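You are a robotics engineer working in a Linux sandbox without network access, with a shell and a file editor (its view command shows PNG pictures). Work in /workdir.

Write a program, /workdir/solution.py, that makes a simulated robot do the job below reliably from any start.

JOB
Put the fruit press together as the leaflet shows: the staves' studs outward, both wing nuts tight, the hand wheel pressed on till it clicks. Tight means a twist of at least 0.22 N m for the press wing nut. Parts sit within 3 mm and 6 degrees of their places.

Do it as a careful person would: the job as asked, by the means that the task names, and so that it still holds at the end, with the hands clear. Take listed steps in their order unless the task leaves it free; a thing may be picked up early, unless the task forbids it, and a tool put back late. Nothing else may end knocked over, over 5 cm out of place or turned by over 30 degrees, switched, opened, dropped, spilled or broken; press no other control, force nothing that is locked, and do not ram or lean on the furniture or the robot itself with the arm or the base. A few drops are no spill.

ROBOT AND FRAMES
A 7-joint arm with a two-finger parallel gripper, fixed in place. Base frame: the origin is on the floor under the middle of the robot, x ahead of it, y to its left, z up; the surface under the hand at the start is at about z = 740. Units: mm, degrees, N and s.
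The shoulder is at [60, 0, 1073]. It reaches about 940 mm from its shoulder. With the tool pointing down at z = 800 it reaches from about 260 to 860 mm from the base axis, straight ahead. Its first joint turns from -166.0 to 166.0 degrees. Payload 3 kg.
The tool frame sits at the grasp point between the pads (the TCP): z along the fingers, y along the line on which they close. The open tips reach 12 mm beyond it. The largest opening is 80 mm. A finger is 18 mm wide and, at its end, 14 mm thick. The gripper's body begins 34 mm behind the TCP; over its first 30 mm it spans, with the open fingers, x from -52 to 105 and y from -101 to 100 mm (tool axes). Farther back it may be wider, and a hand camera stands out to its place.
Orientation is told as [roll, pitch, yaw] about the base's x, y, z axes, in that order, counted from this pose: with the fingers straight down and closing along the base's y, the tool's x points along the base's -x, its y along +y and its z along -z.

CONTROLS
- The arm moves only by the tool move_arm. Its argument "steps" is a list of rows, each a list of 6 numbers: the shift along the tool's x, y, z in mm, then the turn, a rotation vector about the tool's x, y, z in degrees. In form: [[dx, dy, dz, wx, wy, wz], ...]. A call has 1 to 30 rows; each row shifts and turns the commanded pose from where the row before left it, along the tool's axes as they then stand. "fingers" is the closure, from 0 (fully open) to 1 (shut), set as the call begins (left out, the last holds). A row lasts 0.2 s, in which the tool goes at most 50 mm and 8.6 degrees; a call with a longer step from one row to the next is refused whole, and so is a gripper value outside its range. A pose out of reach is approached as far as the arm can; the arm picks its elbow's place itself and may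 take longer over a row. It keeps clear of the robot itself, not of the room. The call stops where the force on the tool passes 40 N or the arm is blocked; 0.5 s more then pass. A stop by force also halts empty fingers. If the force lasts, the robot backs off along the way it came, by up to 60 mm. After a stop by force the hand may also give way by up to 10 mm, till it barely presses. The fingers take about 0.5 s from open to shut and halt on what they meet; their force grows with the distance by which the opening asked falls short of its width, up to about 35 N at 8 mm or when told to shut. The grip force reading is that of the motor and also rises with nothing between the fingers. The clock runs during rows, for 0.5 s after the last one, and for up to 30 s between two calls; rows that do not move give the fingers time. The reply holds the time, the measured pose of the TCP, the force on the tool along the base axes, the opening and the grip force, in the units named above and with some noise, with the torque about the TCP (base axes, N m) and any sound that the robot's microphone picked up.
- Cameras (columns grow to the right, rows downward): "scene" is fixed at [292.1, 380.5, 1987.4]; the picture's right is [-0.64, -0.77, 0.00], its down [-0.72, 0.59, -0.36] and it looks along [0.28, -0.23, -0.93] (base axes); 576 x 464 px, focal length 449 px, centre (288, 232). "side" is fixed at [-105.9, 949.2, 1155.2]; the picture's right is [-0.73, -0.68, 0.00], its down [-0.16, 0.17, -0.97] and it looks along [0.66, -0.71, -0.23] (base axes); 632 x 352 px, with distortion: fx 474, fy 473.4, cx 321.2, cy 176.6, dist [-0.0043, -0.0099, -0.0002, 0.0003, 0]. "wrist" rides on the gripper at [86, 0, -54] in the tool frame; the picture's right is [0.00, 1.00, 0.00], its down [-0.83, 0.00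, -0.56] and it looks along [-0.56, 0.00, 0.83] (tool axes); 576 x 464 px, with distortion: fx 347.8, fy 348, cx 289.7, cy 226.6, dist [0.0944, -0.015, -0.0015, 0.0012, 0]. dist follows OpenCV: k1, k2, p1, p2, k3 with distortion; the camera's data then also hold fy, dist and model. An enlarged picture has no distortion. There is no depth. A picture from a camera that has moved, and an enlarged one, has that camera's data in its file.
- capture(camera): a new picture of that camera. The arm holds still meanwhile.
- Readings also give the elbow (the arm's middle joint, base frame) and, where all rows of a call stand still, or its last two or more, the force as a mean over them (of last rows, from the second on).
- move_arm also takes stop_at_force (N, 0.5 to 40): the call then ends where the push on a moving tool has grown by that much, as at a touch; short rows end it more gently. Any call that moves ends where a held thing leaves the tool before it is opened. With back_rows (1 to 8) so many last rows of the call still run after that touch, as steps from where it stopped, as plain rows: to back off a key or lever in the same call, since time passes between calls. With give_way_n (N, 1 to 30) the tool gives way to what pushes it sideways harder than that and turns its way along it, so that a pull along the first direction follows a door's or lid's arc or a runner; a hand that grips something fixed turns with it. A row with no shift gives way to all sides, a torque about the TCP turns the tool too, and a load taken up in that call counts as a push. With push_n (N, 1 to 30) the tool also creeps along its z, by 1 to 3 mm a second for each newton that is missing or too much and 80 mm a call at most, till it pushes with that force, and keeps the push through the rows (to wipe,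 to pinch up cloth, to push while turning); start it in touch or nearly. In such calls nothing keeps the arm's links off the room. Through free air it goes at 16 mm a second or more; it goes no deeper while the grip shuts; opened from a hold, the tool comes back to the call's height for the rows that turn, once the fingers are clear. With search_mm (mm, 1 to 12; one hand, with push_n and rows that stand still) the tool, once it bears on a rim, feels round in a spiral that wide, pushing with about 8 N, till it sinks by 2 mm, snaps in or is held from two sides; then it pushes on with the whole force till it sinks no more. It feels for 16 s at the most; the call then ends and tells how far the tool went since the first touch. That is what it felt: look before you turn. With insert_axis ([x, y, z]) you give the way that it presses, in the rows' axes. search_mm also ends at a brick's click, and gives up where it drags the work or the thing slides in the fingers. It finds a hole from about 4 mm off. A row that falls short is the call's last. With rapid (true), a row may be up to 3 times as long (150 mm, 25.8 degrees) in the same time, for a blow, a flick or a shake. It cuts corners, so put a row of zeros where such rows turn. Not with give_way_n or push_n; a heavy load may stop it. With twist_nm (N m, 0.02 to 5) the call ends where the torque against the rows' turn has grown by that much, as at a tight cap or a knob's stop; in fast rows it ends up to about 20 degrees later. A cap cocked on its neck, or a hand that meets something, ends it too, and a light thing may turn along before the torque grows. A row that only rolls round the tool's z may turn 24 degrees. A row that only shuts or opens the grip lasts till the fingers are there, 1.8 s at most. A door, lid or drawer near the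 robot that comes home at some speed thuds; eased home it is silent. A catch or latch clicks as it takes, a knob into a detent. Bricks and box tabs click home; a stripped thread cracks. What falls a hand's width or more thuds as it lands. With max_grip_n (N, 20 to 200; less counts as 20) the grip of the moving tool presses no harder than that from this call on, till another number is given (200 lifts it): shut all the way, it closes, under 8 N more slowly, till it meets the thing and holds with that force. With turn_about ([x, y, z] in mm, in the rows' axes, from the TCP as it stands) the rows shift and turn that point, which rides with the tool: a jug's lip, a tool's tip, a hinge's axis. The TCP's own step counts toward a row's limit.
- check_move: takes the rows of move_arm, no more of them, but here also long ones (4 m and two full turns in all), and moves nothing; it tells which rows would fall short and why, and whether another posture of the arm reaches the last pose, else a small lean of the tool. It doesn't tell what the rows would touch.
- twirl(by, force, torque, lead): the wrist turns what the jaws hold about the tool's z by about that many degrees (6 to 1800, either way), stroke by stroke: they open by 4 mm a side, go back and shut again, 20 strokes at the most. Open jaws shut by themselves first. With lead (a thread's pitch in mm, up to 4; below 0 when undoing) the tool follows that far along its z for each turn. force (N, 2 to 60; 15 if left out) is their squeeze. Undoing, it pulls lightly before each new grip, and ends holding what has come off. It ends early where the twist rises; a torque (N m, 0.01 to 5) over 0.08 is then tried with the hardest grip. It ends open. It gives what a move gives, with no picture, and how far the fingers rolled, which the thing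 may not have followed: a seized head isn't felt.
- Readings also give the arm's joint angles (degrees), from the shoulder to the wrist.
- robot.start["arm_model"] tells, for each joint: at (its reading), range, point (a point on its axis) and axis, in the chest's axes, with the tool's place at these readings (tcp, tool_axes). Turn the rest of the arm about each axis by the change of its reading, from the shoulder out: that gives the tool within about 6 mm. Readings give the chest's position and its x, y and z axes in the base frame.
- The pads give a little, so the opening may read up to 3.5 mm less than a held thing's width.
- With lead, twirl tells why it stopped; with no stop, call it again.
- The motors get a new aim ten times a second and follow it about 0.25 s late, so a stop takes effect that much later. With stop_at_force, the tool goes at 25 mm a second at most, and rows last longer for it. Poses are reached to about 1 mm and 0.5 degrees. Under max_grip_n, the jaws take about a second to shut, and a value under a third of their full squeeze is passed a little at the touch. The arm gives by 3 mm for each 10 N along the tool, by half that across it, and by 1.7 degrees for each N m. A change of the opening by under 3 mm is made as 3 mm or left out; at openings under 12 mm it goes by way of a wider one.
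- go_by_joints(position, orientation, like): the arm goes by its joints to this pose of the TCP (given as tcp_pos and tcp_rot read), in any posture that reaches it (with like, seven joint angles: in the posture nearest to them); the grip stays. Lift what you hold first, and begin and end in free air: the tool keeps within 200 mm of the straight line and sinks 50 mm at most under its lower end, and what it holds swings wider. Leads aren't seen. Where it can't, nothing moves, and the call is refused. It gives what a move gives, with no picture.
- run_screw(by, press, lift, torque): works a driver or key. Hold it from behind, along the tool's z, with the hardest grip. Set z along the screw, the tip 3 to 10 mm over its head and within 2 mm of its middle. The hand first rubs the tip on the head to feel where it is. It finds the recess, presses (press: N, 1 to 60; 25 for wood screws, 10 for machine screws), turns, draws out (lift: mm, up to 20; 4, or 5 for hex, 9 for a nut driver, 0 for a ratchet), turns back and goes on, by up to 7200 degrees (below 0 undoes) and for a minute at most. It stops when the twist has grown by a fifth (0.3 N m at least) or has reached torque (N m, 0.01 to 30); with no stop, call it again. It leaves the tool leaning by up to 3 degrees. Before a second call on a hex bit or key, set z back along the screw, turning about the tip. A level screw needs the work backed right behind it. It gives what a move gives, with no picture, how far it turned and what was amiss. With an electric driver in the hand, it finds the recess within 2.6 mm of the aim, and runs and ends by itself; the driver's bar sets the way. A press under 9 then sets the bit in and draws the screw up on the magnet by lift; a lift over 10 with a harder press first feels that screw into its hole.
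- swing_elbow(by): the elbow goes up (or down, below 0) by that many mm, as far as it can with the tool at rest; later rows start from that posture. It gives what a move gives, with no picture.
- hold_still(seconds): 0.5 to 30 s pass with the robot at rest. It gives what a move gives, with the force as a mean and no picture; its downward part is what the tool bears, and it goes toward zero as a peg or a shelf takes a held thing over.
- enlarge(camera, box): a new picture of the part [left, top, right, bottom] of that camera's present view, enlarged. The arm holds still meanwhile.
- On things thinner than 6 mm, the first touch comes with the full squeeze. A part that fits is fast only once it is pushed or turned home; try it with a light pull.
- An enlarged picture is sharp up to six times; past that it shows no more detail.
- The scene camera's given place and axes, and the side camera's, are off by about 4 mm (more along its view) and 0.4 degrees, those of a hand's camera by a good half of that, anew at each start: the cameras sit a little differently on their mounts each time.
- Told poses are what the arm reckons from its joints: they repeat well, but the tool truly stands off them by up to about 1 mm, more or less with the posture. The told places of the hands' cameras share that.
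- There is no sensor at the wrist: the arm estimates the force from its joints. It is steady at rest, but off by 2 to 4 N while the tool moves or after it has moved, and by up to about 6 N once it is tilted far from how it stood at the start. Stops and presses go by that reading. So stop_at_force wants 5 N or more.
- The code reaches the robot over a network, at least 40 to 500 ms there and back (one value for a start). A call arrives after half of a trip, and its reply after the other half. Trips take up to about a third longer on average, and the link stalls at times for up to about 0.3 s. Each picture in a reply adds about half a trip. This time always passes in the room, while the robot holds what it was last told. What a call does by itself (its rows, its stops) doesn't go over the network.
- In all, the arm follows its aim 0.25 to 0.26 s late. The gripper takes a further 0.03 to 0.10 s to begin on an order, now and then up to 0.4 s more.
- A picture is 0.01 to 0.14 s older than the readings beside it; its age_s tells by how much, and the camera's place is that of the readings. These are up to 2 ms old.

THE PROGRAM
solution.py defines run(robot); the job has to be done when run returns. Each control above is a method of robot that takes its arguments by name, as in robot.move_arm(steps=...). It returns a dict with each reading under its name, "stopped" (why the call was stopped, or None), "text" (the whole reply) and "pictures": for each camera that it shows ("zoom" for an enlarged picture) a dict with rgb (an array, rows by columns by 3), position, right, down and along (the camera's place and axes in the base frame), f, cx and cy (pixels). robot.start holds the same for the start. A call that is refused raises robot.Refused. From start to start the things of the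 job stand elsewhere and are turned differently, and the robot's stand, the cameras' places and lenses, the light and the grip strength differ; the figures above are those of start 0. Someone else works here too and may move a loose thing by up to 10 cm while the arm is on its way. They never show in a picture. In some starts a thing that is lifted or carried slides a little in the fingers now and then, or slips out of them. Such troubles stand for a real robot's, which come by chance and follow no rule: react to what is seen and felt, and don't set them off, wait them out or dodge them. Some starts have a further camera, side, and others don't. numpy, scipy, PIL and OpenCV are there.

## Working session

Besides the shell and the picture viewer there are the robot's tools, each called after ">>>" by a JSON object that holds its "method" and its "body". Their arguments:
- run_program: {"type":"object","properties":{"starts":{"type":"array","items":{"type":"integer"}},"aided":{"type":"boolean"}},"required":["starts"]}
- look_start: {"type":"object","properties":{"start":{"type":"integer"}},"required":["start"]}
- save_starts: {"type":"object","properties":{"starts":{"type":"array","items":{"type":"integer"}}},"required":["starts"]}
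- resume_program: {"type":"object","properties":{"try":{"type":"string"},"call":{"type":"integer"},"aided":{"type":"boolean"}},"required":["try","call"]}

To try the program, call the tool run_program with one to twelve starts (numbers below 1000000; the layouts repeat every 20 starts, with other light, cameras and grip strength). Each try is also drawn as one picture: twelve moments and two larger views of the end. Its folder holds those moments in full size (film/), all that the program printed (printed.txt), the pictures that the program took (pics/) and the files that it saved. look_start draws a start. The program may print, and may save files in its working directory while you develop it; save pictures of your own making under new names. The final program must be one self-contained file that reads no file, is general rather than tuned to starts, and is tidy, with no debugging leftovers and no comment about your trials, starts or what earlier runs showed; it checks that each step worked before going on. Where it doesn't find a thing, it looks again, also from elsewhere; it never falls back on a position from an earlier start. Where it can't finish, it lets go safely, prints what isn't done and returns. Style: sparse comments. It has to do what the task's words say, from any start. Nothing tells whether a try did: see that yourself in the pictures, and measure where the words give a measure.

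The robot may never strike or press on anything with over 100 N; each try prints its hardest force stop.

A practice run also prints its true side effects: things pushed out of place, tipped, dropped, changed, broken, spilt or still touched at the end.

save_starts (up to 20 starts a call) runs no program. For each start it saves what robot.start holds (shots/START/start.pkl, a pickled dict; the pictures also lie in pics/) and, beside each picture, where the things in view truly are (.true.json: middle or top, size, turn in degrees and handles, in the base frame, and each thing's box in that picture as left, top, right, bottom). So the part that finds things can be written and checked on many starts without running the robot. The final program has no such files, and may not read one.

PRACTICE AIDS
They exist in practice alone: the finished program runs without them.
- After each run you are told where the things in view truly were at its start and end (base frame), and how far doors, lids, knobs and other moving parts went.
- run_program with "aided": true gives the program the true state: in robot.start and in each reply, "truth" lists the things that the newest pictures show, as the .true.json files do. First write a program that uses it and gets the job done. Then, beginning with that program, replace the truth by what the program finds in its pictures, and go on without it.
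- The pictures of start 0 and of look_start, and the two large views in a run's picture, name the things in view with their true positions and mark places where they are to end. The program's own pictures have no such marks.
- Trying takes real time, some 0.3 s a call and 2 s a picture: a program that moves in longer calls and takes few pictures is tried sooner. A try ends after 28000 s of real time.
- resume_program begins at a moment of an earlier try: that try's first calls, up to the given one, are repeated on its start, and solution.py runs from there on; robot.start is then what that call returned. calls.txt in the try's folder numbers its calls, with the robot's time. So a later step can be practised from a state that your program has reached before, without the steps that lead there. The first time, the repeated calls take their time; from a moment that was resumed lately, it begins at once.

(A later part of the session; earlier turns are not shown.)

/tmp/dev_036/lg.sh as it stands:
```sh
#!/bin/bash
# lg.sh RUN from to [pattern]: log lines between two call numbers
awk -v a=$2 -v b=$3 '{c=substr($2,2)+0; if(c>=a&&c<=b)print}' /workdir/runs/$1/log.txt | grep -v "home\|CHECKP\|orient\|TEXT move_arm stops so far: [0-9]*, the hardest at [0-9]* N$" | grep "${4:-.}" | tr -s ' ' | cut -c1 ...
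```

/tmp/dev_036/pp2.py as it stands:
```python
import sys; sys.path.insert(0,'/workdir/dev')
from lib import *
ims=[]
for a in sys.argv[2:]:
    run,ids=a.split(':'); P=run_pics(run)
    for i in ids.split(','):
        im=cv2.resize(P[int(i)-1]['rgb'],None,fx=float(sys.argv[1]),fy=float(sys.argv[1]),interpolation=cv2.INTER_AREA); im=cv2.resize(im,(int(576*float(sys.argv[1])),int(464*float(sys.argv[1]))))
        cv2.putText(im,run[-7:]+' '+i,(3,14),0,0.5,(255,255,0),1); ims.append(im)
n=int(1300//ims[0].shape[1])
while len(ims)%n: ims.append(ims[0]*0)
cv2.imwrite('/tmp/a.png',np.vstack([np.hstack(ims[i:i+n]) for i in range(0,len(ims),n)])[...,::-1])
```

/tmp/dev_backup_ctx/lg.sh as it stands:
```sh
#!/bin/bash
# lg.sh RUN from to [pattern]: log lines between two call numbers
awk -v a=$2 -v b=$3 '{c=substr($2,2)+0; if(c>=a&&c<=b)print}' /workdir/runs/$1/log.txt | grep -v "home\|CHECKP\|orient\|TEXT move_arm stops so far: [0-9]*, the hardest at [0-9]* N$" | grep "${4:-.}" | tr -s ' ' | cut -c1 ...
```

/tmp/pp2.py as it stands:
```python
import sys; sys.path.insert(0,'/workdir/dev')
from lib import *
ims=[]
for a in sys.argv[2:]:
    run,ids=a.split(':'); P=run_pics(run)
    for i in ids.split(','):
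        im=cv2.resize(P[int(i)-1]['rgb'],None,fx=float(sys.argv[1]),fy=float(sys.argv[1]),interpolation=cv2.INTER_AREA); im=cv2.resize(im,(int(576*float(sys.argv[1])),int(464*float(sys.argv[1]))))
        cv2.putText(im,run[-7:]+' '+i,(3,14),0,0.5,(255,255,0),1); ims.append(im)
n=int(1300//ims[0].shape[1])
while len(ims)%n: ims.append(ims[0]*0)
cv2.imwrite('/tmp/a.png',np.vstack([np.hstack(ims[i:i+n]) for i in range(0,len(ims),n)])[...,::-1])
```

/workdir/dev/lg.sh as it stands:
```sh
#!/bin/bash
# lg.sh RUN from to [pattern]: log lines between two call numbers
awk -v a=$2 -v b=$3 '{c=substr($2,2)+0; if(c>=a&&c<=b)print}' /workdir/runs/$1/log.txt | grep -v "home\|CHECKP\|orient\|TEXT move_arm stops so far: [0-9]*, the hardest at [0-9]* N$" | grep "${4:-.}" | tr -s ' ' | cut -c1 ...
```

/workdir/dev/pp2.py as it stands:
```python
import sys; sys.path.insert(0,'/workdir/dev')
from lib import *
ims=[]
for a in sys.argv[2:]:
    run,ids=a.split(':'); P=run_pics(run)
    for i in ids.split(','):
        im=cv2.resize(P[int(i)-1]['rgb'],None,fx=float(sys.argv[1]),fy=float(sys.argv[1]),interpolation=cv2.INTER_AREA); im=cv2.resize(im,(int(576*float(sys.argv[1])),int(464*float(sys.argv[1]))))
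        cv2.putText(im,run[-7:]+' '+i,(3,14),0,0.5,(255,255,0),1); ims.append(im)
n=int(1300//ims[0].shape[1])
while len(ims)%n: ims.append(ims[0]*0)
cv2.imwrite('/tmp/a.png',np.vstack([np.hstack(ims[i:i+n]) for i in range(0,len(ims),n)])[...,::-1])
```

>>> {"method": "run_program", "body": {"starts": [14,3,7,9,10,11,16,5], "aided": true}}

```text
start 14: the program ran to its end; ended at 85 s after 33 calls; force stops 0; side effects: press holder tipped; picture: runs/037_start14/film.png
truly, at the start (base frame, mm): stave ring middle [376.0, -140.0, 751.0], turned -18.0 degrees; basket stave middle [432.0, 309.0, 746.0], turned 57.0 degrees; basket stave middle [681.0, 278.0, 766.0], turned -21.0 degrees; basket stave middle [473.0, 452.0, 746.0], turned -66.0 degrees; basket stave middle [532.0, -20.0, 746.0], turned 4.0 degrees; basket stave middle [816.0, 437.0, 746.0], turned 31.0 degrees; basket stave middle [610.0, 439.0, 799.0], turned 0.0 degrees; basket stave middle [441.0, 73.0, 746.0], turned -14.0 degrees; basket stave middle [530.0, 110.0, 746.0], turned 151.0 degrees; basket hoop middle [768.0, -144.0, 749.0], turned 149.0 degrees; press yoke middle [896.0, 170.0, 789.0], turned -105.0 degrees; post sleeve middle [715.0, 435.0, 810.0], turned -90.0 degrees; post sleeve middle [715.0, 335.0, 810.0], turned -90.0 degrees; press wing nut middle [620.0, -156.0, 749.0], turned -116.0 degrees; press wing nut middle [467.0, -286.0, 749.0], turned 5.0 degrees; hand wheel middle [702.0, -383.0, 755.0], turned 86.0 degrees
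truly, at the end (base frame, mm): stave ring middle [376.0, -140.0, 751.0], turned -18.0 degrees; basket stave middle [432.0, 309.0, 746.0], turned 57.0 degrees; basket stave middle [572.0, 127.0, 777.0], turned -121.0 degrees; basket stave middle [473.0, 452.0, 746.0], turned -66.0 degrees; basket stave middle [532.0, -20.0, 746.0], turned 4.0 degrees; basket stave middle [816.0, 437.0, 746.0], turned 31.0 degrees; basket stave middle [701.0, 356.0, 861.0], turned 165.0 degrees; basket stave middle [441.0, 73.0, 746.0], turned -14.0 degrees; basket stave middle [529.0, 110.0, 746.0], turned 151.0 degrees; basket hoop middle [768.0, -144.0, 749.0], turned 149.0 degrees; press yoke middle [896.0, 170.0, 789.0], turned -105.0 degrees; post sleeve middle [699.0, 351.0, 756.0], turned -93.0 degrees; post sleeve middle [672.0, 259.0, 756.0], turned -100.0 degrees; press wing nut middle [620.0, -156.0, 749.0], turned -116.0 degrees; press wing nut middle [467.0, -286.0, 749.0], turned 5.0 degrees; hand wheel middle [702.0, -383.0, 755.0], turned 86.0 degrees
a part slipped

start 3: the program ran to its end; ended at 1549 s after 1000 calls; force stops 0; side effects: none; picture: runs/037_start3/film.png
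truly, at the start (base frame, mm): stave ring middle [518.0, -154.0, 751.0], turned -159.0 degrees; basket stave middle [633.0, 531.0, 748.0], turned 106.0 degrees; basket stave middle [506.0, 236.0, 746.0], turned 51.0 degrees; basket stave middle [497.0, 113.0, 746.0], turned 0.0 degrees; basket stave middle [388.0, 236.0, 746.0], turned 65.0 degrees; basket stave middle [366.0, 434.0, 746.0], turned 19.0 degrees; basket stave middle [732.0, 268.0, 754.0], turned 32.0 degrees; basket stave middle [824.0, 155.0, 746.0], turned 26.0 degrees; basket stave middle [523.0, 479.0, 747.0], turned 5.0 degrees; basket hoop middle [779.0, -180.0, 749.0], turned -24.0 degrees; press yoke middle [825.0, 370.0, 789.0], turned -90.0 degrees; post sleeve middle [715.0, 435.0, 810.0], turned -90.0 degrees; post sleeve middle [715.0, 335.0, 810.0], turned -90.0 degrees; press wing nut middle [643.0, -354.0, 749.0], turned -83.0 degrees; press wing nut middle [510.0, -310.0, 749.0], turned 61.0 degrees; hand wheel middle [796.0, -406.0, 755.0], turned 60.0 degrees
truly, at the end (base frame, mm): stave ring middle [690.0, 100.0, 791.0], turned -90.0 degrees; basket stave middle [635.0, 77.0, 834.0], turned -68.0 degrees; basket stave middle [746.0, 77.0, 834.0], turned 67.0 degrees; basket stave middle [668.0, 45.0, 834.0], turned -22.0 degrees; basket stave middle [668.0, 156.0, 834.0], turned -157.0 degrees; basket stave middle [746.0, 123.0, 834.0], turned 112.0 degrees; basket stave middle [714.0, 155.0, 834.0], turned 157.0 degrees; basket stave middle [714.0, 45.0, 834.0], turned 23.0 degrees; basket stave middle [635.0, 123.0, 834.0], turned -112.0 degrees; basket hoop middle [690.0, 100.0, 871.0], turned -90.0 degrees; press yoke middle [690.0, 99.0, 940.0], turned -90.0 degrees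; post sleeve middle [690.0, 212.0, 855.0], turned -113.0 degrees; post sleeve middle [690.0, -13.0, 855.0], turned -172.0 degrees; press wing nut middle [690.0, -12.0, 945.0], turned 158.0 degrees; press wing nut middle [442.0, -330.0, 748.0], turned 67.0 degrees; hand wheel middle [796.0, -406.0, 755.0], turned 60.0 degrees
Trying again: a part slipped.
Trying again: a part slipped.
Trying again: a part slipped.
no wing nut could be taken

start 7: the program ran to its end; ended at 1263 s after 856 calls; force stops 0; side effects: none; picture: runs/037_start7/film.png
truly, at the start (base frame, mm): stave ring middle [429.0, 23.0, 751.0], turned 143.0 degrees; basket stave middle [585.0, 545.0, 746.0], turned -94.0 degrees; basket stave middle [472.0, 289.0, 746.0], turned 5.0 degrees; basket stave middle [662.0, 315.0, 776.0], turned -84.0 degrees; basket stave middle [644.0, 250.0, 754.0], turned 99.0 degrees; basket stave middle [509.0, 422.0, 747.0], turned 76.0 degrees; basket stave middle [559.0, 310.0, 798.0], turned -150.0 degrees; basket stave middle [570.0, 236.0, 753.0], turned 26.0 degrees; basket stave middle [869.0, 57.0, 746.0], turned 40.0 degrees; basket hoop middle [742.0, -200.0, 749.0], turned -174.0 degrees; press yoke middle [812.0, 363.0, 789.0], turned -88.0 degrees; post sleeve middle [715.0, 435.0, 810.0], turned -90.0 degrees; post sleeve middle [716.0, 335.0, 810.0], turned -90.0 degrees; press wing nut middle [535.0, -155.0, 749.0], turned 39.0 degrees; press wing nut middle [424.0, -273.0, 749.0], turned -109.0 degrees; hand wheel middle [799.0, -415.0, 755.0], turned 17.0 degrees
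truly, at the end (base frame, mm): stave ring middle [690.0, 100.0, 791.0], turned -180.0 degrees; basket stave middle [713.0, 155.0, 834.0], turned 157.0 degrees; basket stave middle [745.0, 77.0, 834.0], turned 68.0 degrees; basket stave middle [667.0, 44.0, 834.0], turned -23.0 degrees; basket stave middle [635.0, 76.0, 834.0], turned -67.0 degrees; basket stave middle [667.0, 155.0, 834.0], turned -157.0 degrees; basket stave middle [745.0, 122.0, 834.0], turned 113.0 degrees; basket stave middle [635.0, 122.0, 834.0], turned -113.0 degrees; basket stave middle [713.0, 44.0, 834.0], turned 22.0 degrees; basket hoop middle [691.0, 99.0, 871.0], turned -90.0 degrees; press yoke middle [690.0, 100.0, 939.0], turned 90.0 degrees; post sleeve middle [690.0, 212.0, 855.0], turned -83.0 degrees; post sleeve middle [690.0, -13.0, 855.0], turned -146.0 degrees; press wing nut middle [690.0, -12.0, 945.0], turned 166.0 degrees; press wing nut middle [690.0, 212.0, 945.0], turned 6.0 degrees; hand wheel middle [690.0, 100.0, 986.0], turned 0.0 degrees
Trying again: a part slipped.
The press is put together.

start 9: the program ran to its end; ended at 2266 s after 1204 calls; force stops 1, the hardest at 40 N; side effects: none; picture: runs/037_start9/film.png
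truly, at the start (base frame, mm): stave ring middle [506.0, 92.0, 751.0], turned 95.0 degrees; basket stave middle [552.0, 469.0, 755.0], turned -4.0 degrees; basket stave middle [727.0, 309.0, 748.0], turned 96.0 degrees; basket stave middle [449.0, 234.0, 746.0], turned 180.0 degrees; basket stave middle [552.0, 412.0, 765.0], turned -19.0 degrees; basket stave middle [385.0, 466.0, 746.0], turned -28.0 degrees; basket stave middle [534.0, 305.0, 747.0], turned 50.0 degrees; basket stave middle [688.0, 609.0, 746.0], turned -73.0 degrees; basket stave middle [874.0, 222.0, 746.0], turned 102.0 degrees; basket hoop middle [780.0, -122.0, 749.0], turned -1.0 degrees; press yoke middle [825.0, 420.0, 789.0], turned -90.0 degrees; post sleeve middle [715.0, 485.0, 810.0], turned -90.0 degrees; post sleeve middle [715.0, 385.0, 810.0], turned -90.0 degrees; press wing nut middle [627.0, -223.0, 749.0], turned 179.0 degrees; press wing nut middle [644.0, -294.0, 749.0], turned -52.0 degrees; hand wheel middle [590.0, -77.0, 755.0], turned -134.0 degrees
truly, at the end (base frame, mm): stave ring middle [690.0, 150.0, 791.0], turned 135.0 degrees; basket stave middle [635.0, 173.0, 834.0], turned -113.0 degrees; basket stave middle [712.0, 94.0, 834.0], turned 22.0 degrees; basket stave middle [745.0, 126.0, 834.0], turned 68.0 degrees; basket stave middle [635.0, 127.0, 834.0], turned -68.0 degrees; basket stave middle [713.0, 203.0, 834.0], turned 157.0 degrees; basket stave middle [667.0, 94.0, 834.0], turned -23.0 degrees; basket stave middle [668.0, 204.0, 834.0], turned -158.0 degrees; basket stave middle [745.0, 171.0, 834.0], turned 112.0 degrees; basket hoop middle [688.0, 146.0, 871.0], turned 90.0 degrees; press yoke middle [690.0, 150.0, 939.0], turned 90.0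 degrees; post sleeve middle [690.0, 263.0, 855.0], turned -117.0 degrees; post sleeve middle [690.0, 38.0, 855.0], turned -147.0 degrees; press wing nut middle [690.0, 38.0, 945.0], turned 179.0 degrees; press wing nut middle [690.0, 262.0, 945.0], turned -161.0 degrees; hand wheel middle [690.0, 150.0, 986.0], turned -90.0 degrees
Trying again: a part slipped.
Trying again: a part slipped.
Trying again: a part slipped.
Trying again: a part slipped.
Trying again: a part slipped.
Trying again: a part slipped.
The press is put together.

start 10: the program ran to its end; ended at 1240 s after 659 calls; force stops 9, the hardest at 60 N; side effects: none; picture: runs/037_start10/film.png
truly, at the start (base frame, mm): stave ring middle [625.0, -71.0, 751.0], turned -3.0 degrees; basket stave middle [534.0, 391.0, 752.0], turned 161.0 degrees; basket stave middle [706.0, 371.0, 753.0], turned -48.0 degrees; basket stave middle [477.0, 235.0, 746.0], turned 95.0 degrees; basket stave middle [585.0, 695.0, 746.0], turned -135.0 degrees; basket stave middle [432.0, 568.0, 746.0], turned 167.0 degrees; basket stave middle [674.0, 653.0, 790.0], turned -141.0 degrees; basket stave middle [424.0, 325.0, 746.0], turned 174.0 degrees; basket stave middle [456.0, 159.0, 746.0], turned -93.0 degrees; basket hoop middle [837.0, -92.0, 749.0], turned 0.0 degrees; press yoke middle [825.0, 497.0, 789.0], turned -90.0 degrees; post sleeve middle [715.0, 535.0, 810.0], turned -90.0 degrees; post sleeve middle [715.0, 435.0, 810.0], turned -90.0 degrees; press wing nut middle [438.0, -13.0, 749.0], turned 53.0 degrees; press wing nut middle [399.0, 92.0, 749.0], turned 31.0 degrees; hand wheel middle [768.0, -283.0, 755.0], turned 136.0 degrees
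truly, at the end (base frame, mm): stave ring middle [690.0, 200.0, 791.0], turned -1.0 degrees; basket stave middle [510.0, 386.0, 752.0], turned 161.0 degrees; basket stave middle [715.0, 255.0, 834.0], turned 156.0 degrees; basket stave middle [553.0, 77.0, 746.0], turned -170.0 degrees; basket stave middle [745.0, 222.0, 834.0], turned 111.0 degrees; basket stave middle [591.0, -106.0, 790.0], turned 135.0 degrees; basket stave middle [744.0, 176.0, 834.0], turned 66.0 degrees; basket stave middle [424.0, 325.0, 746.0], turned 174.0 degrees; basket stave middle [456.0, 159.0, 746.0], turned -93.0 degrees; basket hoop middle [837.0, -92.0, 749.0], turned 0.0 degrees; press yoke middle [819.0, 490.0, 789.0], turned -85.0 degrees; post sleeve middle [615.0, -255.0, 802.0], turned -134.0 degrees; post sleeve middle [465.0, -279.0, 802.0], turned 128.0 degrees; press wing nut middle [438.0, -13.0, 749.0], turned 53.0 degrees; press wing nut middle [399.0, 92.0, 749.0], turned 31.0 degrees; hand wheel middle [768.0, -283.0, 755.0], turned 136.0 degrees
Trying again: a part slipped.
Trying again: a part slipped.
Trying again: the stave doesn't go in.
Trying again: a part slipped.
Trying again: the arm didn't get there.
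Trying again: a part slipped.
Trying again: the arm didn't get there.
Trying again: the arm didn't get there.
Trying again: the arm didn't get there.
Trying again: the arm didn't get there.
Trying again: a part slipped.
Trying again: the arm didn't get there.
Trying again: the arm didn't get there.
Trying again: the arm didn't get there.
Trying again: the arm didn't get there.
Trying again: the arm didn't get there.
the stave 3 doesn't get into its place

start 11: the program ran to its end; ended at 1755 s after 1041 calls; force stops 0; side effects: none; picture: runs/037_start11/film.png
truly, at the start (base frame, mm): stave ring middle [547.0, -272.0, 751.0], turned -80.0 degrees; basket stave middle [650.0, 208.0, 759.0], turned -85.0 degrees; basket stave middle [836.0, 252.0, 746.0], turned -7.0 degrees; basket stave middle [686.0, 558.0, 746.0], turned 90.0 degrees; basket stave middle [821.0, 132.0, 746.0], turned -157.0 degrees; basket stave middle [500.0, 293.0, 758.0], turned 125.0 degrees; basket stave middle [474.0, 356.0, 746.0], turned 75.0 degrees; basket stave middle [707.0, 430.0, 753.0], turned -36.0 degrees; basket stave middle [565.0, -14.0, 751.0], turned -61.0 degrees; basket hoop middle [778.0, -200.0, 749.0], turned 4.0 degrees; press yoke middle [811.0, 445.0, 789.0], turned -90.0 degrees; post sleeve middle [715.0, 385.0, 810.0], turned -90.0 degrees; post sleeve middle [715.0, 285.0, 810.0], turned -90.0 degrees; press wing nut middle [594.0, -422.0, 749.0], turned -4.0 degrees; press wing nut middle [498.0, -93.0, 749.0], turned -89.0 degrees; hand wheel middle [767.0, -389.0, 755.0], turned 139.0 degrees
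truly, at the end (base frame, mm): stave ring middle [690.0, 50.0, 791.0], turned -45.0 degrees; basket stave middle [745.0, 73.0, 834.0], turned 112.0 degrees; basket stave middle [745.0, 26.0, 834.0], turned 67.0 degrees; basket stave middle [666.0, -6.0, 834.0], turned -23.0 degrees; basket stave middle [713.0, -5.0, 834.0], turned 22.0 degrees; basket stave middle [713.0, 105.0, 834.0], turned 157.0 degrees; basket stave middle [667.0, 105.0, 834.0], turned -158.0 degrees; basket stave middle [634.0, 27.0, 834.0], turned -68.0 degrees; basket stave middle [634.0, 73.0, 834.0], turned -113.0 degrees; basket hoop middle [690.0, 50.0, 871.0], turned 90.0 degrees; press yoke middle [690.0, 50.0, 939.0], turned -90.0 degrees; post sleeve middle [690.0, -61.0, 855.0], turned -175.0 degrees; post sleeve middle [689.0, 162.0, 855.0], turned -113.0 degrees; press wing nut middle [690.0, 162.0, 945.0], turned -170.0 degrees; press wing nut middle [690.0, -62.0, 945.0], turned -7.0 degrees; hand wheel middle [690.0, 50.0, 986.0], turned 180.0 degrees
Trying again: a part slipped.
Trying again: a part slipped.
Trying again: a part slipped.
Trying again: a part slipped.
Trying again: a part slipped.
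Trying again: a part slipped.
The press is put together.

start 16: the program ran to its end; ended at 2479 s after 1295 calls; force stops 1, the hardest at 40 N; side effects: none; picture: runs/037_start16/film.png
truly, at the start (base frame, mm): stave ring middle [472.0, -19.0, 751.0], turned -56.0 degrees; basket stave middle [453.0, 340.0, 746.0], turned -94.0 degrees; basket stave middle [520.0, 268.0, 747.0], turned 155.0 degrees; basket stave middle [857.0, 42.0, 746.0], turned 135.0 degrees; basket stave middle [549.0, 119.0, 790.0], turned 25.0 degrees; basket stave middle [558.0, 269.0, 765.0], turned -29.0 degrees; basket stave middle [681.0, 453.0, 746.0], turned 110.0 degrees; basket stave middle [383.0, 144.0, 746.0], turned -176.0 degrees; basket stave middle [832.0, 123.0, 746.0], turned -13.0 degrees; basket hoop middle [721.0, -249.0, 749.0], turned 174.0 degrees; press yoke middle [817.0, 292.0, 789.0], turned -90.0 degrees; post sleeve middle [715.0, 335.0, 810.0], turned -90.0 degrees; post sleeve middle [715.0, 235.0, 810.0], turned -90.0 degrees; press wing nut middle [755.0, -537.0, 749.0], turned 45.0 degrees; press wing nut middle [588.0, -218.0, 749.0], turned -166.0 degrees; hand wheel middle [760.0, -421.0, 755.0], turned -78.0 degrees
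truly, at the end (base frame, mm): stave ring middle [690.0, 0.0, 791.0], turned 0.0 degrees; basket stave middle [746.0, -23.0, 834.0], turned 68.0 degrees; basket stave middle [635.0, -24.0, 834.0], turned -67.0 degrees; basket stave middle [713.0, 55.0, 834.0], turned 158.0 degrees; basket stave middle [748.0, 21.0, 835.0], turned 112.0 degrees; basket stave middle [635.0, 23.0, 834.0], turned -112.0 degrees; basket stave middle [666.0, -57.0, 834.0], turned -22.0 degrees; basket stave middle [714.0, -53.0, 835.0], turned 23.0 degrees; basket stave middle [667.0, 55.0, 834.0], turned -157.0 degrees; basket hoop middle [744.0, -25.0, 801.0], turned -171.0 degrees; press yoke middle [690.0, 0.0, 939.0], turned 90.0 degrees; post sleeve middle [691.0, 112.0, 855.0], turned -112.0 degrees; post sleeve middle [690.0, -111.0, 855.0], turned -111.0 degrees; press wing nut middle [690.0, 112.0, 945.0], turned -11.0 degrees; press wing nut middle [690.0, -112.0, 946.0], turned 1.0 degrees; hand wheel middle [690.0, 0.0, 986.0], turned -90.0 degrees
Trying again: a part slipped.
Trying again: a part slipped.
Trying again: a part slipped.
Trying again: a part slipped.
Trying again: a part slipped.
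Trying again: a part slipped.
Trying again: a part slipped.
The press is put together.

start 5: the program ran to its end; ended at 2844 s after 1400 calls; force stops 0; side effects: none; picture: runs/037_start5/film.png
truly, at the start (base frame, mm): stave ring middle [396.0, -82.0, 751.0], turned 81.0 degrees; basket stave middle [733.0, 363.0, 748.0], turned 10.0 degrees; basket stave middle [425.0, 120.0, 746.0], turned 59.0 degrees; basket stave middle [854.0, 91.0, 746.0], turned 14.0 degrees; basket stave middle [555.0, 194.0, 747.0], turned -7.0 degrees; basket stave middle [507.0, 472.0, 756.0], turned 118.0 degrees; basket stave middle [628.0, 211.0, 761.0], turned 175.0 degrees; basket stave middle [706.0, 523.0, 750.0], turned 163.0 degrees; basket stave middle [542.0, 544.0, 749.0], turned 158.0 degrees; basket hoop middle [778.0, -134.0, 749.0], turned -90.0 degrees; press yoke middle [825.0, 370.0, 789.0], turned -90.0 degrees; post sleeve middle [690.0, 461.0, 810.0], turned -92.0 degrees; post sleeve middle [687.0, 361.0, 810.0], turned -92.0 degrees; press wing nut middle [535.0, -301.0, 749.0], turned -73.0 degrees; press wing nut middle [535.0, 20.0, 749.0], turned 54.0 degrees; hand wheel middle [754.0, -412.0, 755.0], turned 168.0 degrees
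truly, at the end (base frame, mm): stave ring middle [690.0, 100.0, 791.0], turned 89.0 degrees; basket stave middle [745.0, 76.0, 834.0], turned 67.0 degrees; basket stave middle [668.0, 155.0, 834.0], turned -159.0 degrees; basket stave middle [746.0, 122.0, 834.0], turned 112.0 degrees; basket stave middle [635.0, 77.0, 834.0], turned -68.0 degrees; basket stave middle [713.0, 155.0, 834.0], turned 156.0 degrees; basket stave middle [635.0, 123.0, 834.0], turned -114.0 degrees; basket stave middle [667.0, 47.0, 834.0], turned -23.0 degrees; basket stave middle [713.0, 44.0, 834.0], turned 21.0 degrees; basket hoop middle [690.0, 100.0, 871.0], turned -90.0 degrees; press yoke middle [691.0, 100.0, 939.0], turned -90.0 degrees; post sleeve middle [690.0, 212.0, 855.0], turned -143.0 degrees; post sleeve middle [690.0, -12.0, 855.0], turned -141.0 degrees; press wing nut middle [690.0, -12.0, 945.0], turned -14.0 degrees; press wing nut middle [690.0, 212.0, 945.0], turned 177.0 degrees; hand wheel middle [691.0, 100.0, 986.0], turned 180.0 degrees
Trying again: a part slipped.
Trying again: a part slipped.
Trying again: a part slipped.
Trying again: a part slipped.
Trying again: a part slipped.
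Trying again: a part slipped.
The press is put together.
```

```bash
cd /workdir; N=30 W=170 dev/lg.sh 037_start14 20 40; python3 dev/pp2.py 0.6 037_start14:13,14
```

```text
62 c22 p11 press 0.68 [690.4 99.4 740. ] [ 0. 0. -0.] [ 1.8 -1.8 -0.4] [-0.2 0.1 -0.2]
62 c22 p11 JAMMED [610.4 443.8 799.4]
68 c24 p12 refit stave 0.81 [-0.4 -0.2 0.5] 1.31
68 c24 p12 MOVE stave [610. 438.9 800. ] cost 5.0 w 9 G [11.8 0. 90.2] [-0.5 0. -0.9] z [ 0.5 0. -0.9] -> [ 391.7 -432.1 739.9] [0. 0. 1.]
74 c27 p13 refit stave 0.72 [ 0.6 -0.5 0. ] 1.75
74 c27 p13 truth stave err [0.2 0.6 0.2] tilt 0.6/0 yaw 0.0
78 c29 p13 down [-0.2 -0.1 0.4] [-0.4 -1.9 -0.2] False
79 c30 p13 gripped 8.20 9 47.20 [-0.4 -1.8 -0.1]
84 c32 p13 TEXT move_arm stopped in row 12: the held thing left the tool; the commanded pose is now the measured one
84 c32 p13 TROUBLE a part slipped
85 c33 p13 END 307.13 cpu 55.56 MB 179Traceback (most recent call last):
  File "/workdir/dev/pp2.py", line 7, in <module>
    im=cv2.resize(P[int(i)-1]['rgb'],None,fx=float(sys.argv[1]),fy=float(sys.argv[1]),interpolation=cv2.INTER_AREA); im=cv2.resize(im,(int(576*float(sys.argv[1])),int(464*float(sys.argv[1]))))
                  ~^^^^^^^^^^
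IndexError: list index out of range
```

View /tmp/a.png

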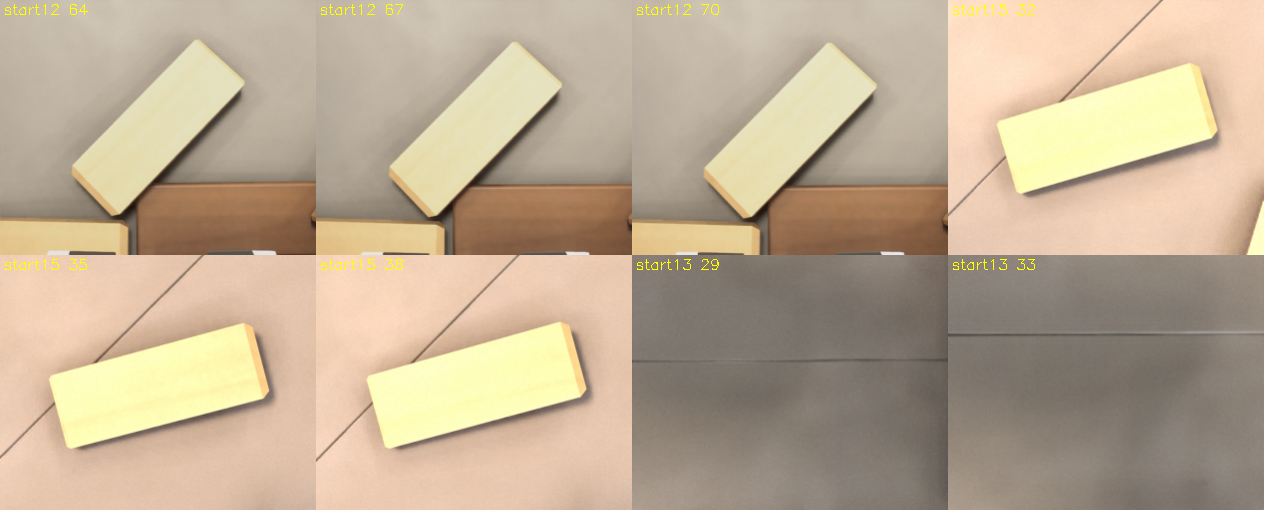

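```bash
cd /workdir; for s in 3 7 9 11 5; do echo "== $s"; grep -A1 -E "DROP|FOUND" runs/037_start$s/log.txt | grep -A3 DROP | grep -E "DROP" | tr -s ' ' | cut -c1-80; done; echo; N=70 W=150 dev/lg.sh 037_start16 0 2000 "DROP\|SLIP\|STEP h\|STEP sl\|STEP y\|hoop\|centre"
```

```text
== 3
342 c198 p41 DROP stave [ 22.4 55.2 227.2]
528 c300 p60 DROP stave [-28. 15.7 217.1]
921 c542 p104 DROP sleeve [ 4.7 321.1 305. ]
== 7
758 c474 p92 DROP yoke [101.2 137.8 299.6]
== 9
496 c242 p43 DROP stave [ 54.6 -23.5 140.2]
645 c310 p56 DROP stave [ 22.6 55. 157.3]
733 c344 p63 DROP stave [ 22.5 55.1 191.8]
949 c436 p87 DROP stave [ 22.6 -54.9 226.3]
1270 c582 p125 DROP stave [-22.7 -54.9 157.3]
1754 c835 p178 DROP yoke [ -0.3 0. 284.6]
== 11
349 c169 p38 DROP stave [-150.2 109.3 241.9]
528 c274 p56 DROP stave [ 22.8 -54.9 174.1]
1104 c577 p124 DROP sleeve [ 24.4 335.7 270.4]
1128 c593 p128 DROP sleeve [ 24.3 235.1 235.5]
1151 c609 p132 DROP sleeve [ 38.7 296.9 308.4]
1214 c648 p140 DROP sleeve [ -1.1 112.5 304.7]
== 5
426 c212 p43 DROP stave [ 75.4 171.8 264.5]
487 c243 p49 DROP stave [ 22.2 55.3 226.4]
751 c385 p77 DROP stave [-23.2 54.8 191.9]
1380 c676 p143 DROP stave [-55. -22.5 175.2]
2082 c890 p240 DROP stave [ -94.1 -138.2 216. ]
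2228 c967 p255 DROP sleeve [ -0. -111.8 296.9]

27 c16 p8 survey 0.88 -0.15 [('press', 0), ('leaflet', 0.54), ('basket', 0.73), ('rack', 0.64), ('sleeve', 0.6), ('sleeve', 0.51), ('yoke', 0.7), ('ri
168 c63 p17 DROP ring [ 0.3 -0.4 175.9]
170 c64 p17 SLIP ring [747.2 18.4 931. ]
813 c412 p79 DROP stave [-54.8 -23. 175.2]
815 c413 p79 SLIP stave [640.2 -23. 941. ]
898 c445 p86 DROP stave [-55. -22.3 174.4]
900 c446 p86 SLIP stave [640.4 -23.7 941.1]
1189 c529 p118 STEP hoop
1194 c532 p119 refit hoop 0.73 [-0.4 -0.1 -0.6] 0.04
1194 c532 p119 truth hoop err [1.7 0. 0.2] tilt 0.2/0 yaw 89.9
1194 c532 p119 MOVE hoop [ 722.7 -249. 749.2] cost 2.0 w 7.60 G [-83. 0. 14.5] [ 0. 0. -1.] z [ 0. 0. -1.] -> [691.9 0.6 861.5] [-0. -0. 1.]
1198 c535 p120 refit hoop 0.75 [-1.1 1.3 -0.6] 0.08
1198 c535 p120 truth hoop err [ 1.1 -0.7 0.3] tilt 0.2/0 yaw 89.9
1212 c543 p121 in hand hoop 0.66 [-2.7 0.2 1. ] [-0.2 0.5 -0.3] 49 66 64 34 66 57
1212 c543 p121 truth hoop err [-0.4 0.9 -1.4] tilt 0.8/0 yaw 89.7
1219 c547 p121 IN hoop [-1.9 -0.7 -0.1]
1223 c551 p122 centre 0.70 0.71 [-1.4 -0.3 0. ] [ 0.5 0.3 -0.4]
1223 c552 p123 seated hoop 0.74 [ 0.3 0.4 -1. ] 0.18 
1223 c552 p123 truth hoop err [ 0.9 0.6 -0.5] tilt 0.1/0 yaw 90.0
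1223 c552 p123 STEP sleeve 1
1266 c573 p127 STEP sleeve 2
1310 c594 p131 STEP yoke
1329 c606 p133 DROP yoke [ 50.2 64.5 292.1]
1331 c607 p133 SLIP yoke [ 720. 32.6 1076.3]
1395 c630 p141 STEP yoke
1527 c679 p151 STEP yoke
1588 c717 p159 STEP yoke
1649 c755 p167 STEP yoke
1708 c793 p175 STEP yoke
1769 c833 p183 STEP yoke
1832 c873 p191 STEP yoke
2151 c1079 p208 SLIP wing nut [ 503.2 -260.1 778.7]
2171 c1092 p212 SLIP wing nut [ 526.6 -229.5 776.4]
2192 c1106 p216 SLIP wing nut [ 530.2 -223.7 773.3]
2428 c1267 p225 STEP hand wheel
```

```bash
cd /workdir; N=50 W=170 dev/lg.sh 037_start16 600 720 "DROP\|LOST\|FOUND\|STEP\|MOVE\|TEXT\|seated\|IN \|in hand\|lower\|target\|BLOCK"; python3 dev/pp2.py 0.55 037_start16:134,135,137,138,143,144,145,226
```

```text
1329 c606 p133 TEXT move_arm heard: thud
1329 c606 p133 DROP yoke [ 50.2 64.5 292.1]
1331 c607 p133 BLOCKED a part slipped
1331 c607 p133 LOST yoke [718.1 32.4 760. ]
1337 c613 p136 FOUND yoke 0.66 True [818.5 78.4 808. ] [0.5 0.3 0.8]
1380 c619 p137 lower 7.43 [-1.6 -0.6 1.3] True
1389 c624 p138 LOST yoke [805. 127.3 806. ]
1395 c630 p141 FOUND yoke 0.58 True [836.1 89.7 798. ] [0.1 0. 1. ]
1395 c630 p141 STEP yoke
1423 c632 p142 MOVE yoke [837. 89.4 795.7] cost 6.3 w 9 G [ 0. 0.5 97.5] [ 0. -0.6 -0.8] z [ 0.2 0.6 -0.8] -> [691.9 0.6 890.7] [-0. -0. 1.]
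1443 c642 p144 in hand yoke 0.80 [-2. 0.3 -0.6] [-0. -0. -0.] 80 76 76 75 76 76
1443 c642 p144 target press 0.64 [-2. 0.1 -0. ] [0. 0. 0.1]
1448 c644 p144 lower 26.45 [-1.9 -1.4 -0.4] True
1449 c645 p144 lower 25.45 [-1.5 0.4 -0.3] True
1466 c646 p144 TEXT move_arm the tool went since the first touch: [2.1, 0.4, -2.5]
1468 c647 p144 lower 22.95 [-3.2 -0.3 2.6] True
1469 c649 p145 in hand yoke 0.77 [ 0.1 0.1 -0.2] [-0.3 1.2 0.4] 72 77 76 75 76 77
1469 c649 p145 target press 0.67 [-1.9 0. -0.2] [0. 0. 0.]
1477 c653 p145 lower 9.73 [-0.6 0.4 -0.7] True
1478 c654 p145 lower 9.73 [-1.4 0.1 -1.3] True
1489 c655 p145 TEXT move_arm the tool went since the first touch: [-3.9, -3.4, -3.8] / stopped in row 2: it sank and bears again, or is held from two sides; the commanded
1491 c656 p145 lower 5.83 [-1. -1. -0.3] True
1491 c656 p145 IN yoke [-4.4 -0.2 4.7]
1493 c659 p146 seated yoke 0.48 [-3.2 -0.3 5.6] 1.04 
1496 c661 p147 seated yoke 0.60 [-3.1 -0.4 6. ] 3.87 
1499 c663 p148 seated yoke 0.59 [-3. -1. 6.4] 4.05 
1502 c665 p149 MOVE yoke [690.9 -0.6 945.8] cost 10.4 w 9 G [ 0. 0. 94.5] [ 0. 0. -1.] z [ 0.1 0. -1. ] -> [ 417.2 -354.5 739.7] [0. 0. 1.]
1520 c675 p151 in hand yoke 0.73 [-0. 0.2 0.2] [-0. 0. -0.3] 73 61 69 69 61 69
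1524 c677 p151 lower 1.75 [-2.3 0.1 -1.2] True
1527 c679 p151 STEP yoke
1527 c679 p151 MOVE yoke [ 417. -354.4 789.3] cost 1.9 w 9 G [ 0. 0. 94.5] [ 0. 0. -1.] z [ 0. 0. -1.] -> [691.9 0.6 890.7] [-0. -0. 1.]
1545 c690 p153 in hand yoke 0.70 [-0.2 0.2 0.5] [-0.1 0. -0.2] 70 66 67 67 59 67
1545 c690 p153 target press 0.66 [-0.2 0.1 -0.3] [ 0. -0. 0.]
1551 c692 p153 lower 8.70 [-2. 0.4 -0.2] True
1553 c693 p153 lower 8.30 [-1.8 -1.4 0.6] True
1553 c693 p153 IN yoke [0.5 0.4 7. ]
1555 c696 p154 seated yoke 0.67 [-1.2 -1.2 5.7] 2.28 
1558 c698 p155 seated yoke 0.66 [-1.6 -0.6 5.9] 2.38 
1561 c700 p156 seated yoke 0.62 [-1.9 -1.1 6.3] 2.42 
1564 c702 p157 MOVE yoke [691.2 -0.5 945.9] cost 10.4 w 9 G [ 0. 0. 94.5] [ 0. 0. -1.] z [ 0. 0. -1.] -> [ 417.2 -354.5 739.7] [0. 0. 1.]
1582 c713 p159 in hand yoke 0.73 [-0.1 0.3 0.1] [ 0. -0. -0.] 73 62 70 24 62 70
1586 c715 p159 lower 2.34 [-0.6 -0.2 -1. ] True
1588 c717 p159 STEP yoke
1588 c717 p159 MOVE yoke [ 416.6 -353.6 789.3] cost 1.8 w 9 G [ 0. 0. 94.5] [ 0. 0. -1.] z [ 0. 0. -1.] -> [691.9 0.6 890.7] [-0. -0. 1.]
```

View /tmp/a.png

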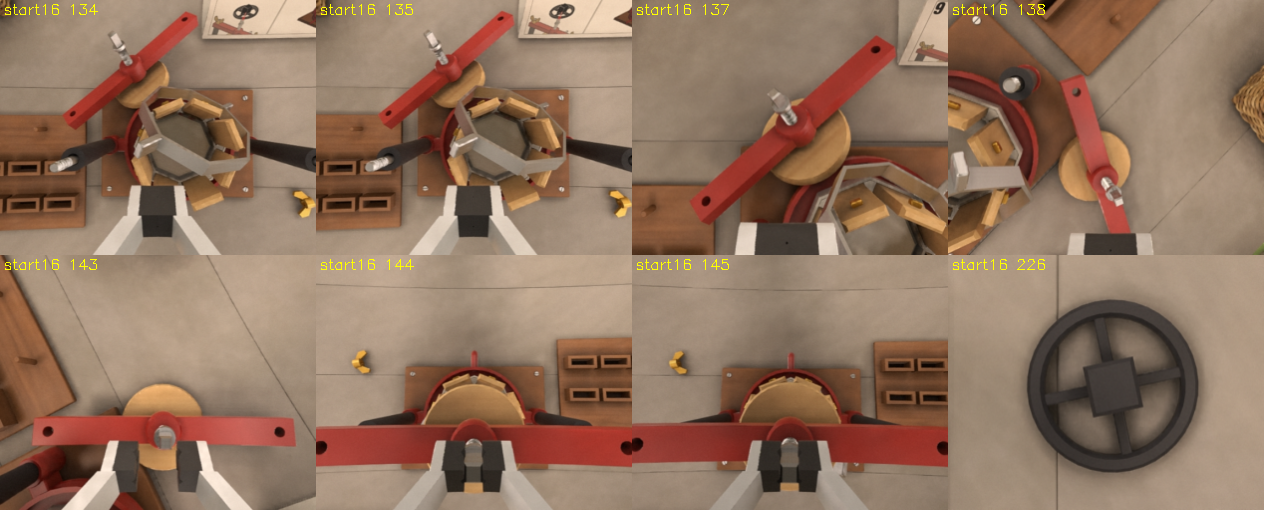

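```bash
cd /workdir; N=64 W=150 dev/lg.sh 037_start10 0 2000 "DROP\|LOST\|FOUND\|STEP\|MOVE\|MET\|limit\|seated\|BLOCK\|DRAG" | awk '/DROP/{f=1} f' | sed 's/cost.*->/->/; s/TEXT move_arm//' | cut -c1-110; N=24 W=150 dev/lg.sh 037_start3 830 2000 "DROP\|LOST\|FOUND\|STEP\|MOVE\|MET\|limit\|BLOCK\|DRAG\|gripped\|in hand"
```

```text
283 c121 p29 DROP ring [ 0.2 0.5 107. ]
285 c122 p29 BLOCKED a part slipped
285 c122 p29 LOST ring [692.1 201.6 760. ]
292 c128 p32 FOUND ring 0.61 True [691.2 200.2 792.4] [ 0. -0. 1.]
313 c130 p33 MOVE ring [691.2 200. 791.3] -> [616.3 -79.3 740.3] [0. 0. 1.]
333 c144 p35 STEP stave ring
333 c144 p35 MOVE ring [617. -79.9 751. ] -> [691. 200.8 780. ] [0. 0. 1.]
350 c155 p36 DROP ring [ -0.1 -0.2 176.3]
352 c156 p36 BLOCKED a part slipped
352 c156 p36 LOST ring [691.4 199.3 760. ]
357 c162 p39 FOUND ring 0.61 True [690.5 199.9 792.6] [0. 0. 1.]
379 c164 p40 MOVE ring [690.8 200.1 791.3] -> [616.3 -79.3 740.3] [0. 0. 1.]
399 c178 p42 STEP stave ring
399 c178 p42 MOVE ring [616.4 -79.7 751. ] -> [691. 200.8 780. ] [0. 0. 1.]
424 c196 p45 seated ring 0.75 [-0.3 -0.6 -0.5] 0.13 
424 c196 p45 STEP stave 1
424 c196 p45 MOVE stave [ 441.4 -153.7 790. ] -> [743.8 222.7 783.9] [0. 0. 1.]
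452 c213 p48 seated stave 0.64 [ 0.2 -1. -0. ] 1.15 1.0
452 c213 p48 STEP stave 2
452 c213 p48 MOVE stave [675. 654.6 790.1] -> [589.7 -81. 740.3] [0. 0. 1.]
479 c230 p50 MOVE stave [590.8 -78.9 790. ] -> [743.9 179. 784. ] [0. 0. 1.]
501 c246 p53 seated stave 0.69 [-0.3 -1. -0.6] 0.71 1.0
501 c246 p53 STEP stave 3
501 c246 p53 MOVE stave [705.8 370.1 753.9] -> [641.3 -79.4 749.3] [-1. 0. 0.]
528 c262 p56 MOVE stave [590.5 -80. 745.8] -> [591.3 -77.1 740.3] [0. 0. 1.]
533 c265 p57 LOST stave [590.5 -80. 745.8]
538 c269 p59 FOUND stave 0.74 False [574.8 -79.5 751.4] [ 1. -0. -0.1]
538 c269 p59 STEP stave 3
544 c271 p60 MOVE stave [573.9 -79.8 746.2] -> [591.3 -77.1 740.3] [0. 0. 1.]
568 c287 p62 MOVE stave [591.9 -79.5 790. ] -> [712.8 253.7 783.9] [0. 0. 1.]
635 c311 p66 BLOCKED the stave doesn't go in
647 c318 p67 STEP stave 3
647 c318 p67 MOVE stave [590.4 -80.1 790. ] -> [712.8 253.7 783.9] [0. 0. 1.]
663 c329 p68 DROP stave [ 22.9 54.7 227. ]
666 c330 p68 BLOCKED a part slipped
666 c330 p68 LOST stave [713.5 257.2 760. ]
726 c353 p79 FOUND stave 0.62 False [509.6 386.4 755.5] [0.3 0.9 0.2]
726 c353 p79 STEP stave 3
742 c355 p80 MOVE stave [477. 235.6 749.1] -> [593.5 -79.4 740.3] [0. 0. 1.]
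749 c358 p81 MOVE stave [479.3 236. 746.6] -> [589.7 -81. 740.3] [0. 0. 1.]
776 c372 p83 MOVE stave [591.7 -79.2 790. ] -> [712.8 253.7 783.9] [0. 0. 1.]
793 c382 p84  stopped in row 6: the force on the tool passed its limit at 58 N (the readings are from after th
793 c382 p84 MET [714.5 256.4 975.1] [709.5 255.2 904.8] [ 17.7 36.7 2.8 78.4 5.2 71.2 -139.7] [ 19.6 33.8 -0.
794 c383 p84 BLOCKED the arm didn't get there
804 c390 p85 STEP stave 3
804 c390 p85 MOVE stave [591.1 -80.1 790. ] -> [712.8 253.7 783.9] [0. 0. 1.]
818 c399 p86 DROP stave [ 22.7 13.8 287.9]
821 c400 p86 BLOCKED a part slipped
821 c400 p86 LOST stave [715.2 255.5 760. ]
824 c404 p88 FOUND stave 0.51 False [554.2 73.9 747.8] [ 0.3 -1. 0.1]
824 c404 p88 STEP stave 3
832 c406 p89 MOVE stave [432.8 568.9 745.6] -> [392.1 568.8 739.9] [0. 0. 1.]
856 c421 p91 MOVE stave [390.3 570.9 790. ] -> [712.8 253.7 783.9] [0. 0. 1.]
873 c432 p92  stopped in row 6: the force on the tool passed its limit at 46 N (the readings are from after th
873 c432 p92 MET [717.9 256. 973.4] [712.9 253.7 903.4] [ 19.1 32.1 2.6 87.8 -1.3 58.4 -135.7] [ 21.2 28.1 0. 
1328 c830 p145 in hand wing nut 0.72 [-0. 0. 0.7] [-0. -0. 0.2] 72 49 49 68 69 58 60 68
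1336 c836 p146 MOVE wing nut [ 442.6 -330.1 747.9] cost 3.8 w 43 G [ 0. 9.2 16.7] [ 0. -0.9 0.4] z [-0. 0. -1.] -> [ 431.5 -325.2 752.9] [ 0.8 -0.3 -0
1346 c842 p147 gripped 42.40 43 36.00 [-0.4 -1.3 0.7]
1348 c845 p148 in hand wing nut 0.72 [0.2 0.2 0.8] [ 0. -0. 0.5] 72 48 49 68 69 59 59 68
1355 c851 p149 MOVE wing nut [ 442.4 -330.1 747.9] cost 3.9 w 43 G [ 0. 9.2 16.7] [ 0. -0.9 0.4] z [-0. 0. -1.] -> [ 431.6 -325.1 752.9] [ 0.8 -0.4 -0
1365 c857 p150 gripped 42.60 43 35.80 [ 0.9 -0.8 0.2]
1367 c860 p151 in hand wing nut 0.72 [-0. 0.1 0.7] [ 0.2 -0. 0.1] 72 48 50 68 68 58 56 68
1374 c866 p152 MOVE wing nut [ 442.3 -330.1 747.9] cost 3.9 w 43 G [ 0. 9.2 16.7] [ 0. -0.9 0.4] z [-0. 0. -1.] -> [ 431.6 -325.1 752.9] [ 0.8 -0.4 -0
1383 c872 p153 gripped 42.60 43 35.70 [ 1.9 -0.2 0.6]
1385 c875 p154 in hand wing nut 0.70 [-0.1 0.2 0.7] [ 0. -0. 0.4] 70 48 49 66 67 60 60 66
1394 c881 p155 MOVE wing nut [ 441.3 -330.8 747.9] cost 3.9 w 43 G [ 0. 9.2 16.7] [ 0. -0.9 0.4] z [-0. 0. -1.] -> [ 431.6 -325. 752.9] [ 0.8 -0.4 -0.
1404 c887 p156 gripped 42.60 43 36.20 [ 0. -2.3 0.6]
1406 c890 p157 in hand wing nut 0.72 [-0. -0. 0.6] [ 0. -0. -0.] 72 48 49 68 68 60 60 68
1414 c896 p158 MOVE wing nut [ 442.2 -330.2 747.9] cost 3.9 w 43 G [ 0. 9.2 16.7] [ 0. -0.9 0.4] z [-0. 0. -1.] -> [ 431.6 -325. 752.9] [ 0.8 -0.4 -0.
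1423 c902 p159 gripped 42.60 43 36.30 [ 1.5 -2.6 -0.1]
1426 c905 p160 in hand wing nut 0.71 [-0.2 0.3 0.8] [ 0.2 -0. 0.5] 71 47 50 66 67 60 60 66
1433 c911 p161 MOVE wing nut [ 441.6 -329.1 747.9] cost 3.9 w 43 G [ 0. 9.2 16.7] [ 0. -0.9 0.4] z [-0. 0. -1.] -> [ 431.6 -325. 752.9] [ 0.8 -0.4 -0.
1443 c917 p162 gripped 42.40 43 35.70 [ 1. -2.6 -1.1]
1445 c920 p163 in hand wing nut 0.72 [ 0.1 -0. 0.7] [-0.1 -0. -0. ] 72 50 49 68 68 59 56 68
1453 c926 p164 MOVE wing nut [ 442. -329.8 747.9] cost 3.9 w 43 G [ 0. 9.2 16.7] [ 0. -0.9 0.4] z [-0. 0. -1.] -> [ 431.6 -325. 752.9] [ 0.8 -0.4 -0.4
1462 c932 p165 gripped 42.60 43 35.90 [ 0.7 -2.7 -0.3]
1465 c935 p166 in hand wing nut 0.72 [-0.1 -0. 0.7] [-0. -0. -0.2] 72 48 48 67 68 57 54 68
1474 c941 p167 MOVE wing nut [ 441.9 -328.9 747.9] cost 4.9 w 43 G [ 0. 9.5 15.3] [ 0. -0.8 0.6] z [ 0.1 -0.1 -1. ] -> [ 431.6 -325.1 752.9] [ 0.8 -0.
1482 c947 p168 gripped 42.40 43 35.60 [ 1.7 -2.6 -1.7]
```

```bash
cd /workdir; N=34 W=130 dev/lg.sh 037_start10 288 311 | cut -d' ' -f2-; N=30 W=130 dev/lg.sh 037_start10 20 120 "MOVE\|DRAG\|LOST\|FOUND"| sed 's/cost.*->/->/'; python3 - <<'E'
import pickle,numpy as np
st=pickle.load(open('/workdir/runs/037_start10/ck246.pkl','rb'))
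for n,T,p in st['things']:
    if n=='stave': print((T@[0,0,50,1])[:3].round(),p)
E
python3 dev/pp2.py 0.55 037_start10:63,64,65,66,69,70,71,30
```

```text
c290 p63 refit stave 0.80 [0.5 0.7 0.8] 0.33
c290 p63 truth stave err [1. 0.2 0.1] tilt 0.3/0 yaw -0.5
c292 p63 down [-0.2 -0.4 -0.6] [0.1 1.6 1.1] False
c293 p63 gripped 8.30 9 36.90 [0.2 1.7 1.2]
c298 p64 in hand stave 0.69 [-0.2 -0.1 2.3] [-0. -8.3 -0.2] 63 59 57 56 49 69
c298 p64 truth stave err [-5.5 3.7 -2.1] tilt 8.4/1 yaw -0.0
c298 p64 target ring 0.77 [ 0.1 0.3 -0.5] [ 0. -0. -0.6]
c301 p64 lower 17.42 [-0.4 3.1 1.1] True
c302 p64 TEXT move_arm the tool went since the first touch: [-2.6, 0.3, -1.3]
c302 p64 searched [-2.3 0.3 -2.4] 1.72 [1.8 0.2 7.1]
c303 p64 lower 14.92 [ 0.1 -0.4 1.8] True
c305 p65 in hand stave 0.55 [ 0.2 -0. -0.9] [0.1 0.5 0. ] 54 55 53 51 52 54
c305 p65 truth stave err [-2.3 1.8 -2.3] tilt 0.8/6 yaw 0.2
c305 p65 target ring 0.71 [ 0.4 0.3 -0.3] [-0. -0. -0.9]
c307 p65 lower 16.00 [1.2 0.3 1.8] True
c308 p65 TEXT move_arm the tool went since the first touch: [2.8, 0.5, 0.1]
c308 p65 searched [3. 0.6 0.2] 1.02 [-2.2 0.4 7.7]
c309 p65 lower 16.20 [-1.7 0.3 2.6] True
c311 p66 in hand stave 0.59 [-0.7 -0. 1.5] [ 0.1 -5.8 -0.1] 57 55 55 52 54 59
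c311 p66 truth stave err [-6.9 4.7 -3.4] tilt 5.5/6 yaw -0.3
c311 p66 target ring 0.64 [ 0.2 0.3 -0.2] [-0. -0. -0.7]
c311 p66 BLOCKED the stave doesn't go in
c311 p66 PUT AWAY stave
86 c33 p16 MOVE sleeve [716.3 436. 810.6] -> [ 466.5 -279.5 740.6] [0. 0
122 c50 p19 MOVE sleeve [716.4 536.2 810.5] -> [ 616.5 -254.3 
145 c64 p21 DRAG stave [585.6 695.7 747.2] -1.0 to [473.1 630.7 747.2] 0.00 [ 0.5 0.3 -0.8] y0.00 False
195 c75 p22 MOVE stave [472. 631.3 745.5] -> [ 443.6 -154.5 74
224 c91 p24 DRAG yoke [826. 497.8 789.4] 3.8 to [801. 454.5 789.4] 0.00 [ 0.6 0.4 -0.8] y0.00 False
256 c103 p25 LOST yoke [801.1 453.7 785.8]
260 c107 p27 FOUND yoke 0.73 False [820.2 491.1 787.9] [-0. -0. 1.]
268 c110 p28 MOVE ring [626.3 -71.4 751.3] -> [691. 200.8 780. ] 
[744. 179. 834.] stave 2
[478. 235. 749.] False
[425. 325. 749.] False
[534. 391. 754.] False
[432. 568. 749.] False
[706. 370. 756.] False
[457. 159. 748.] False
[744. 223. 834.] stave 1
```

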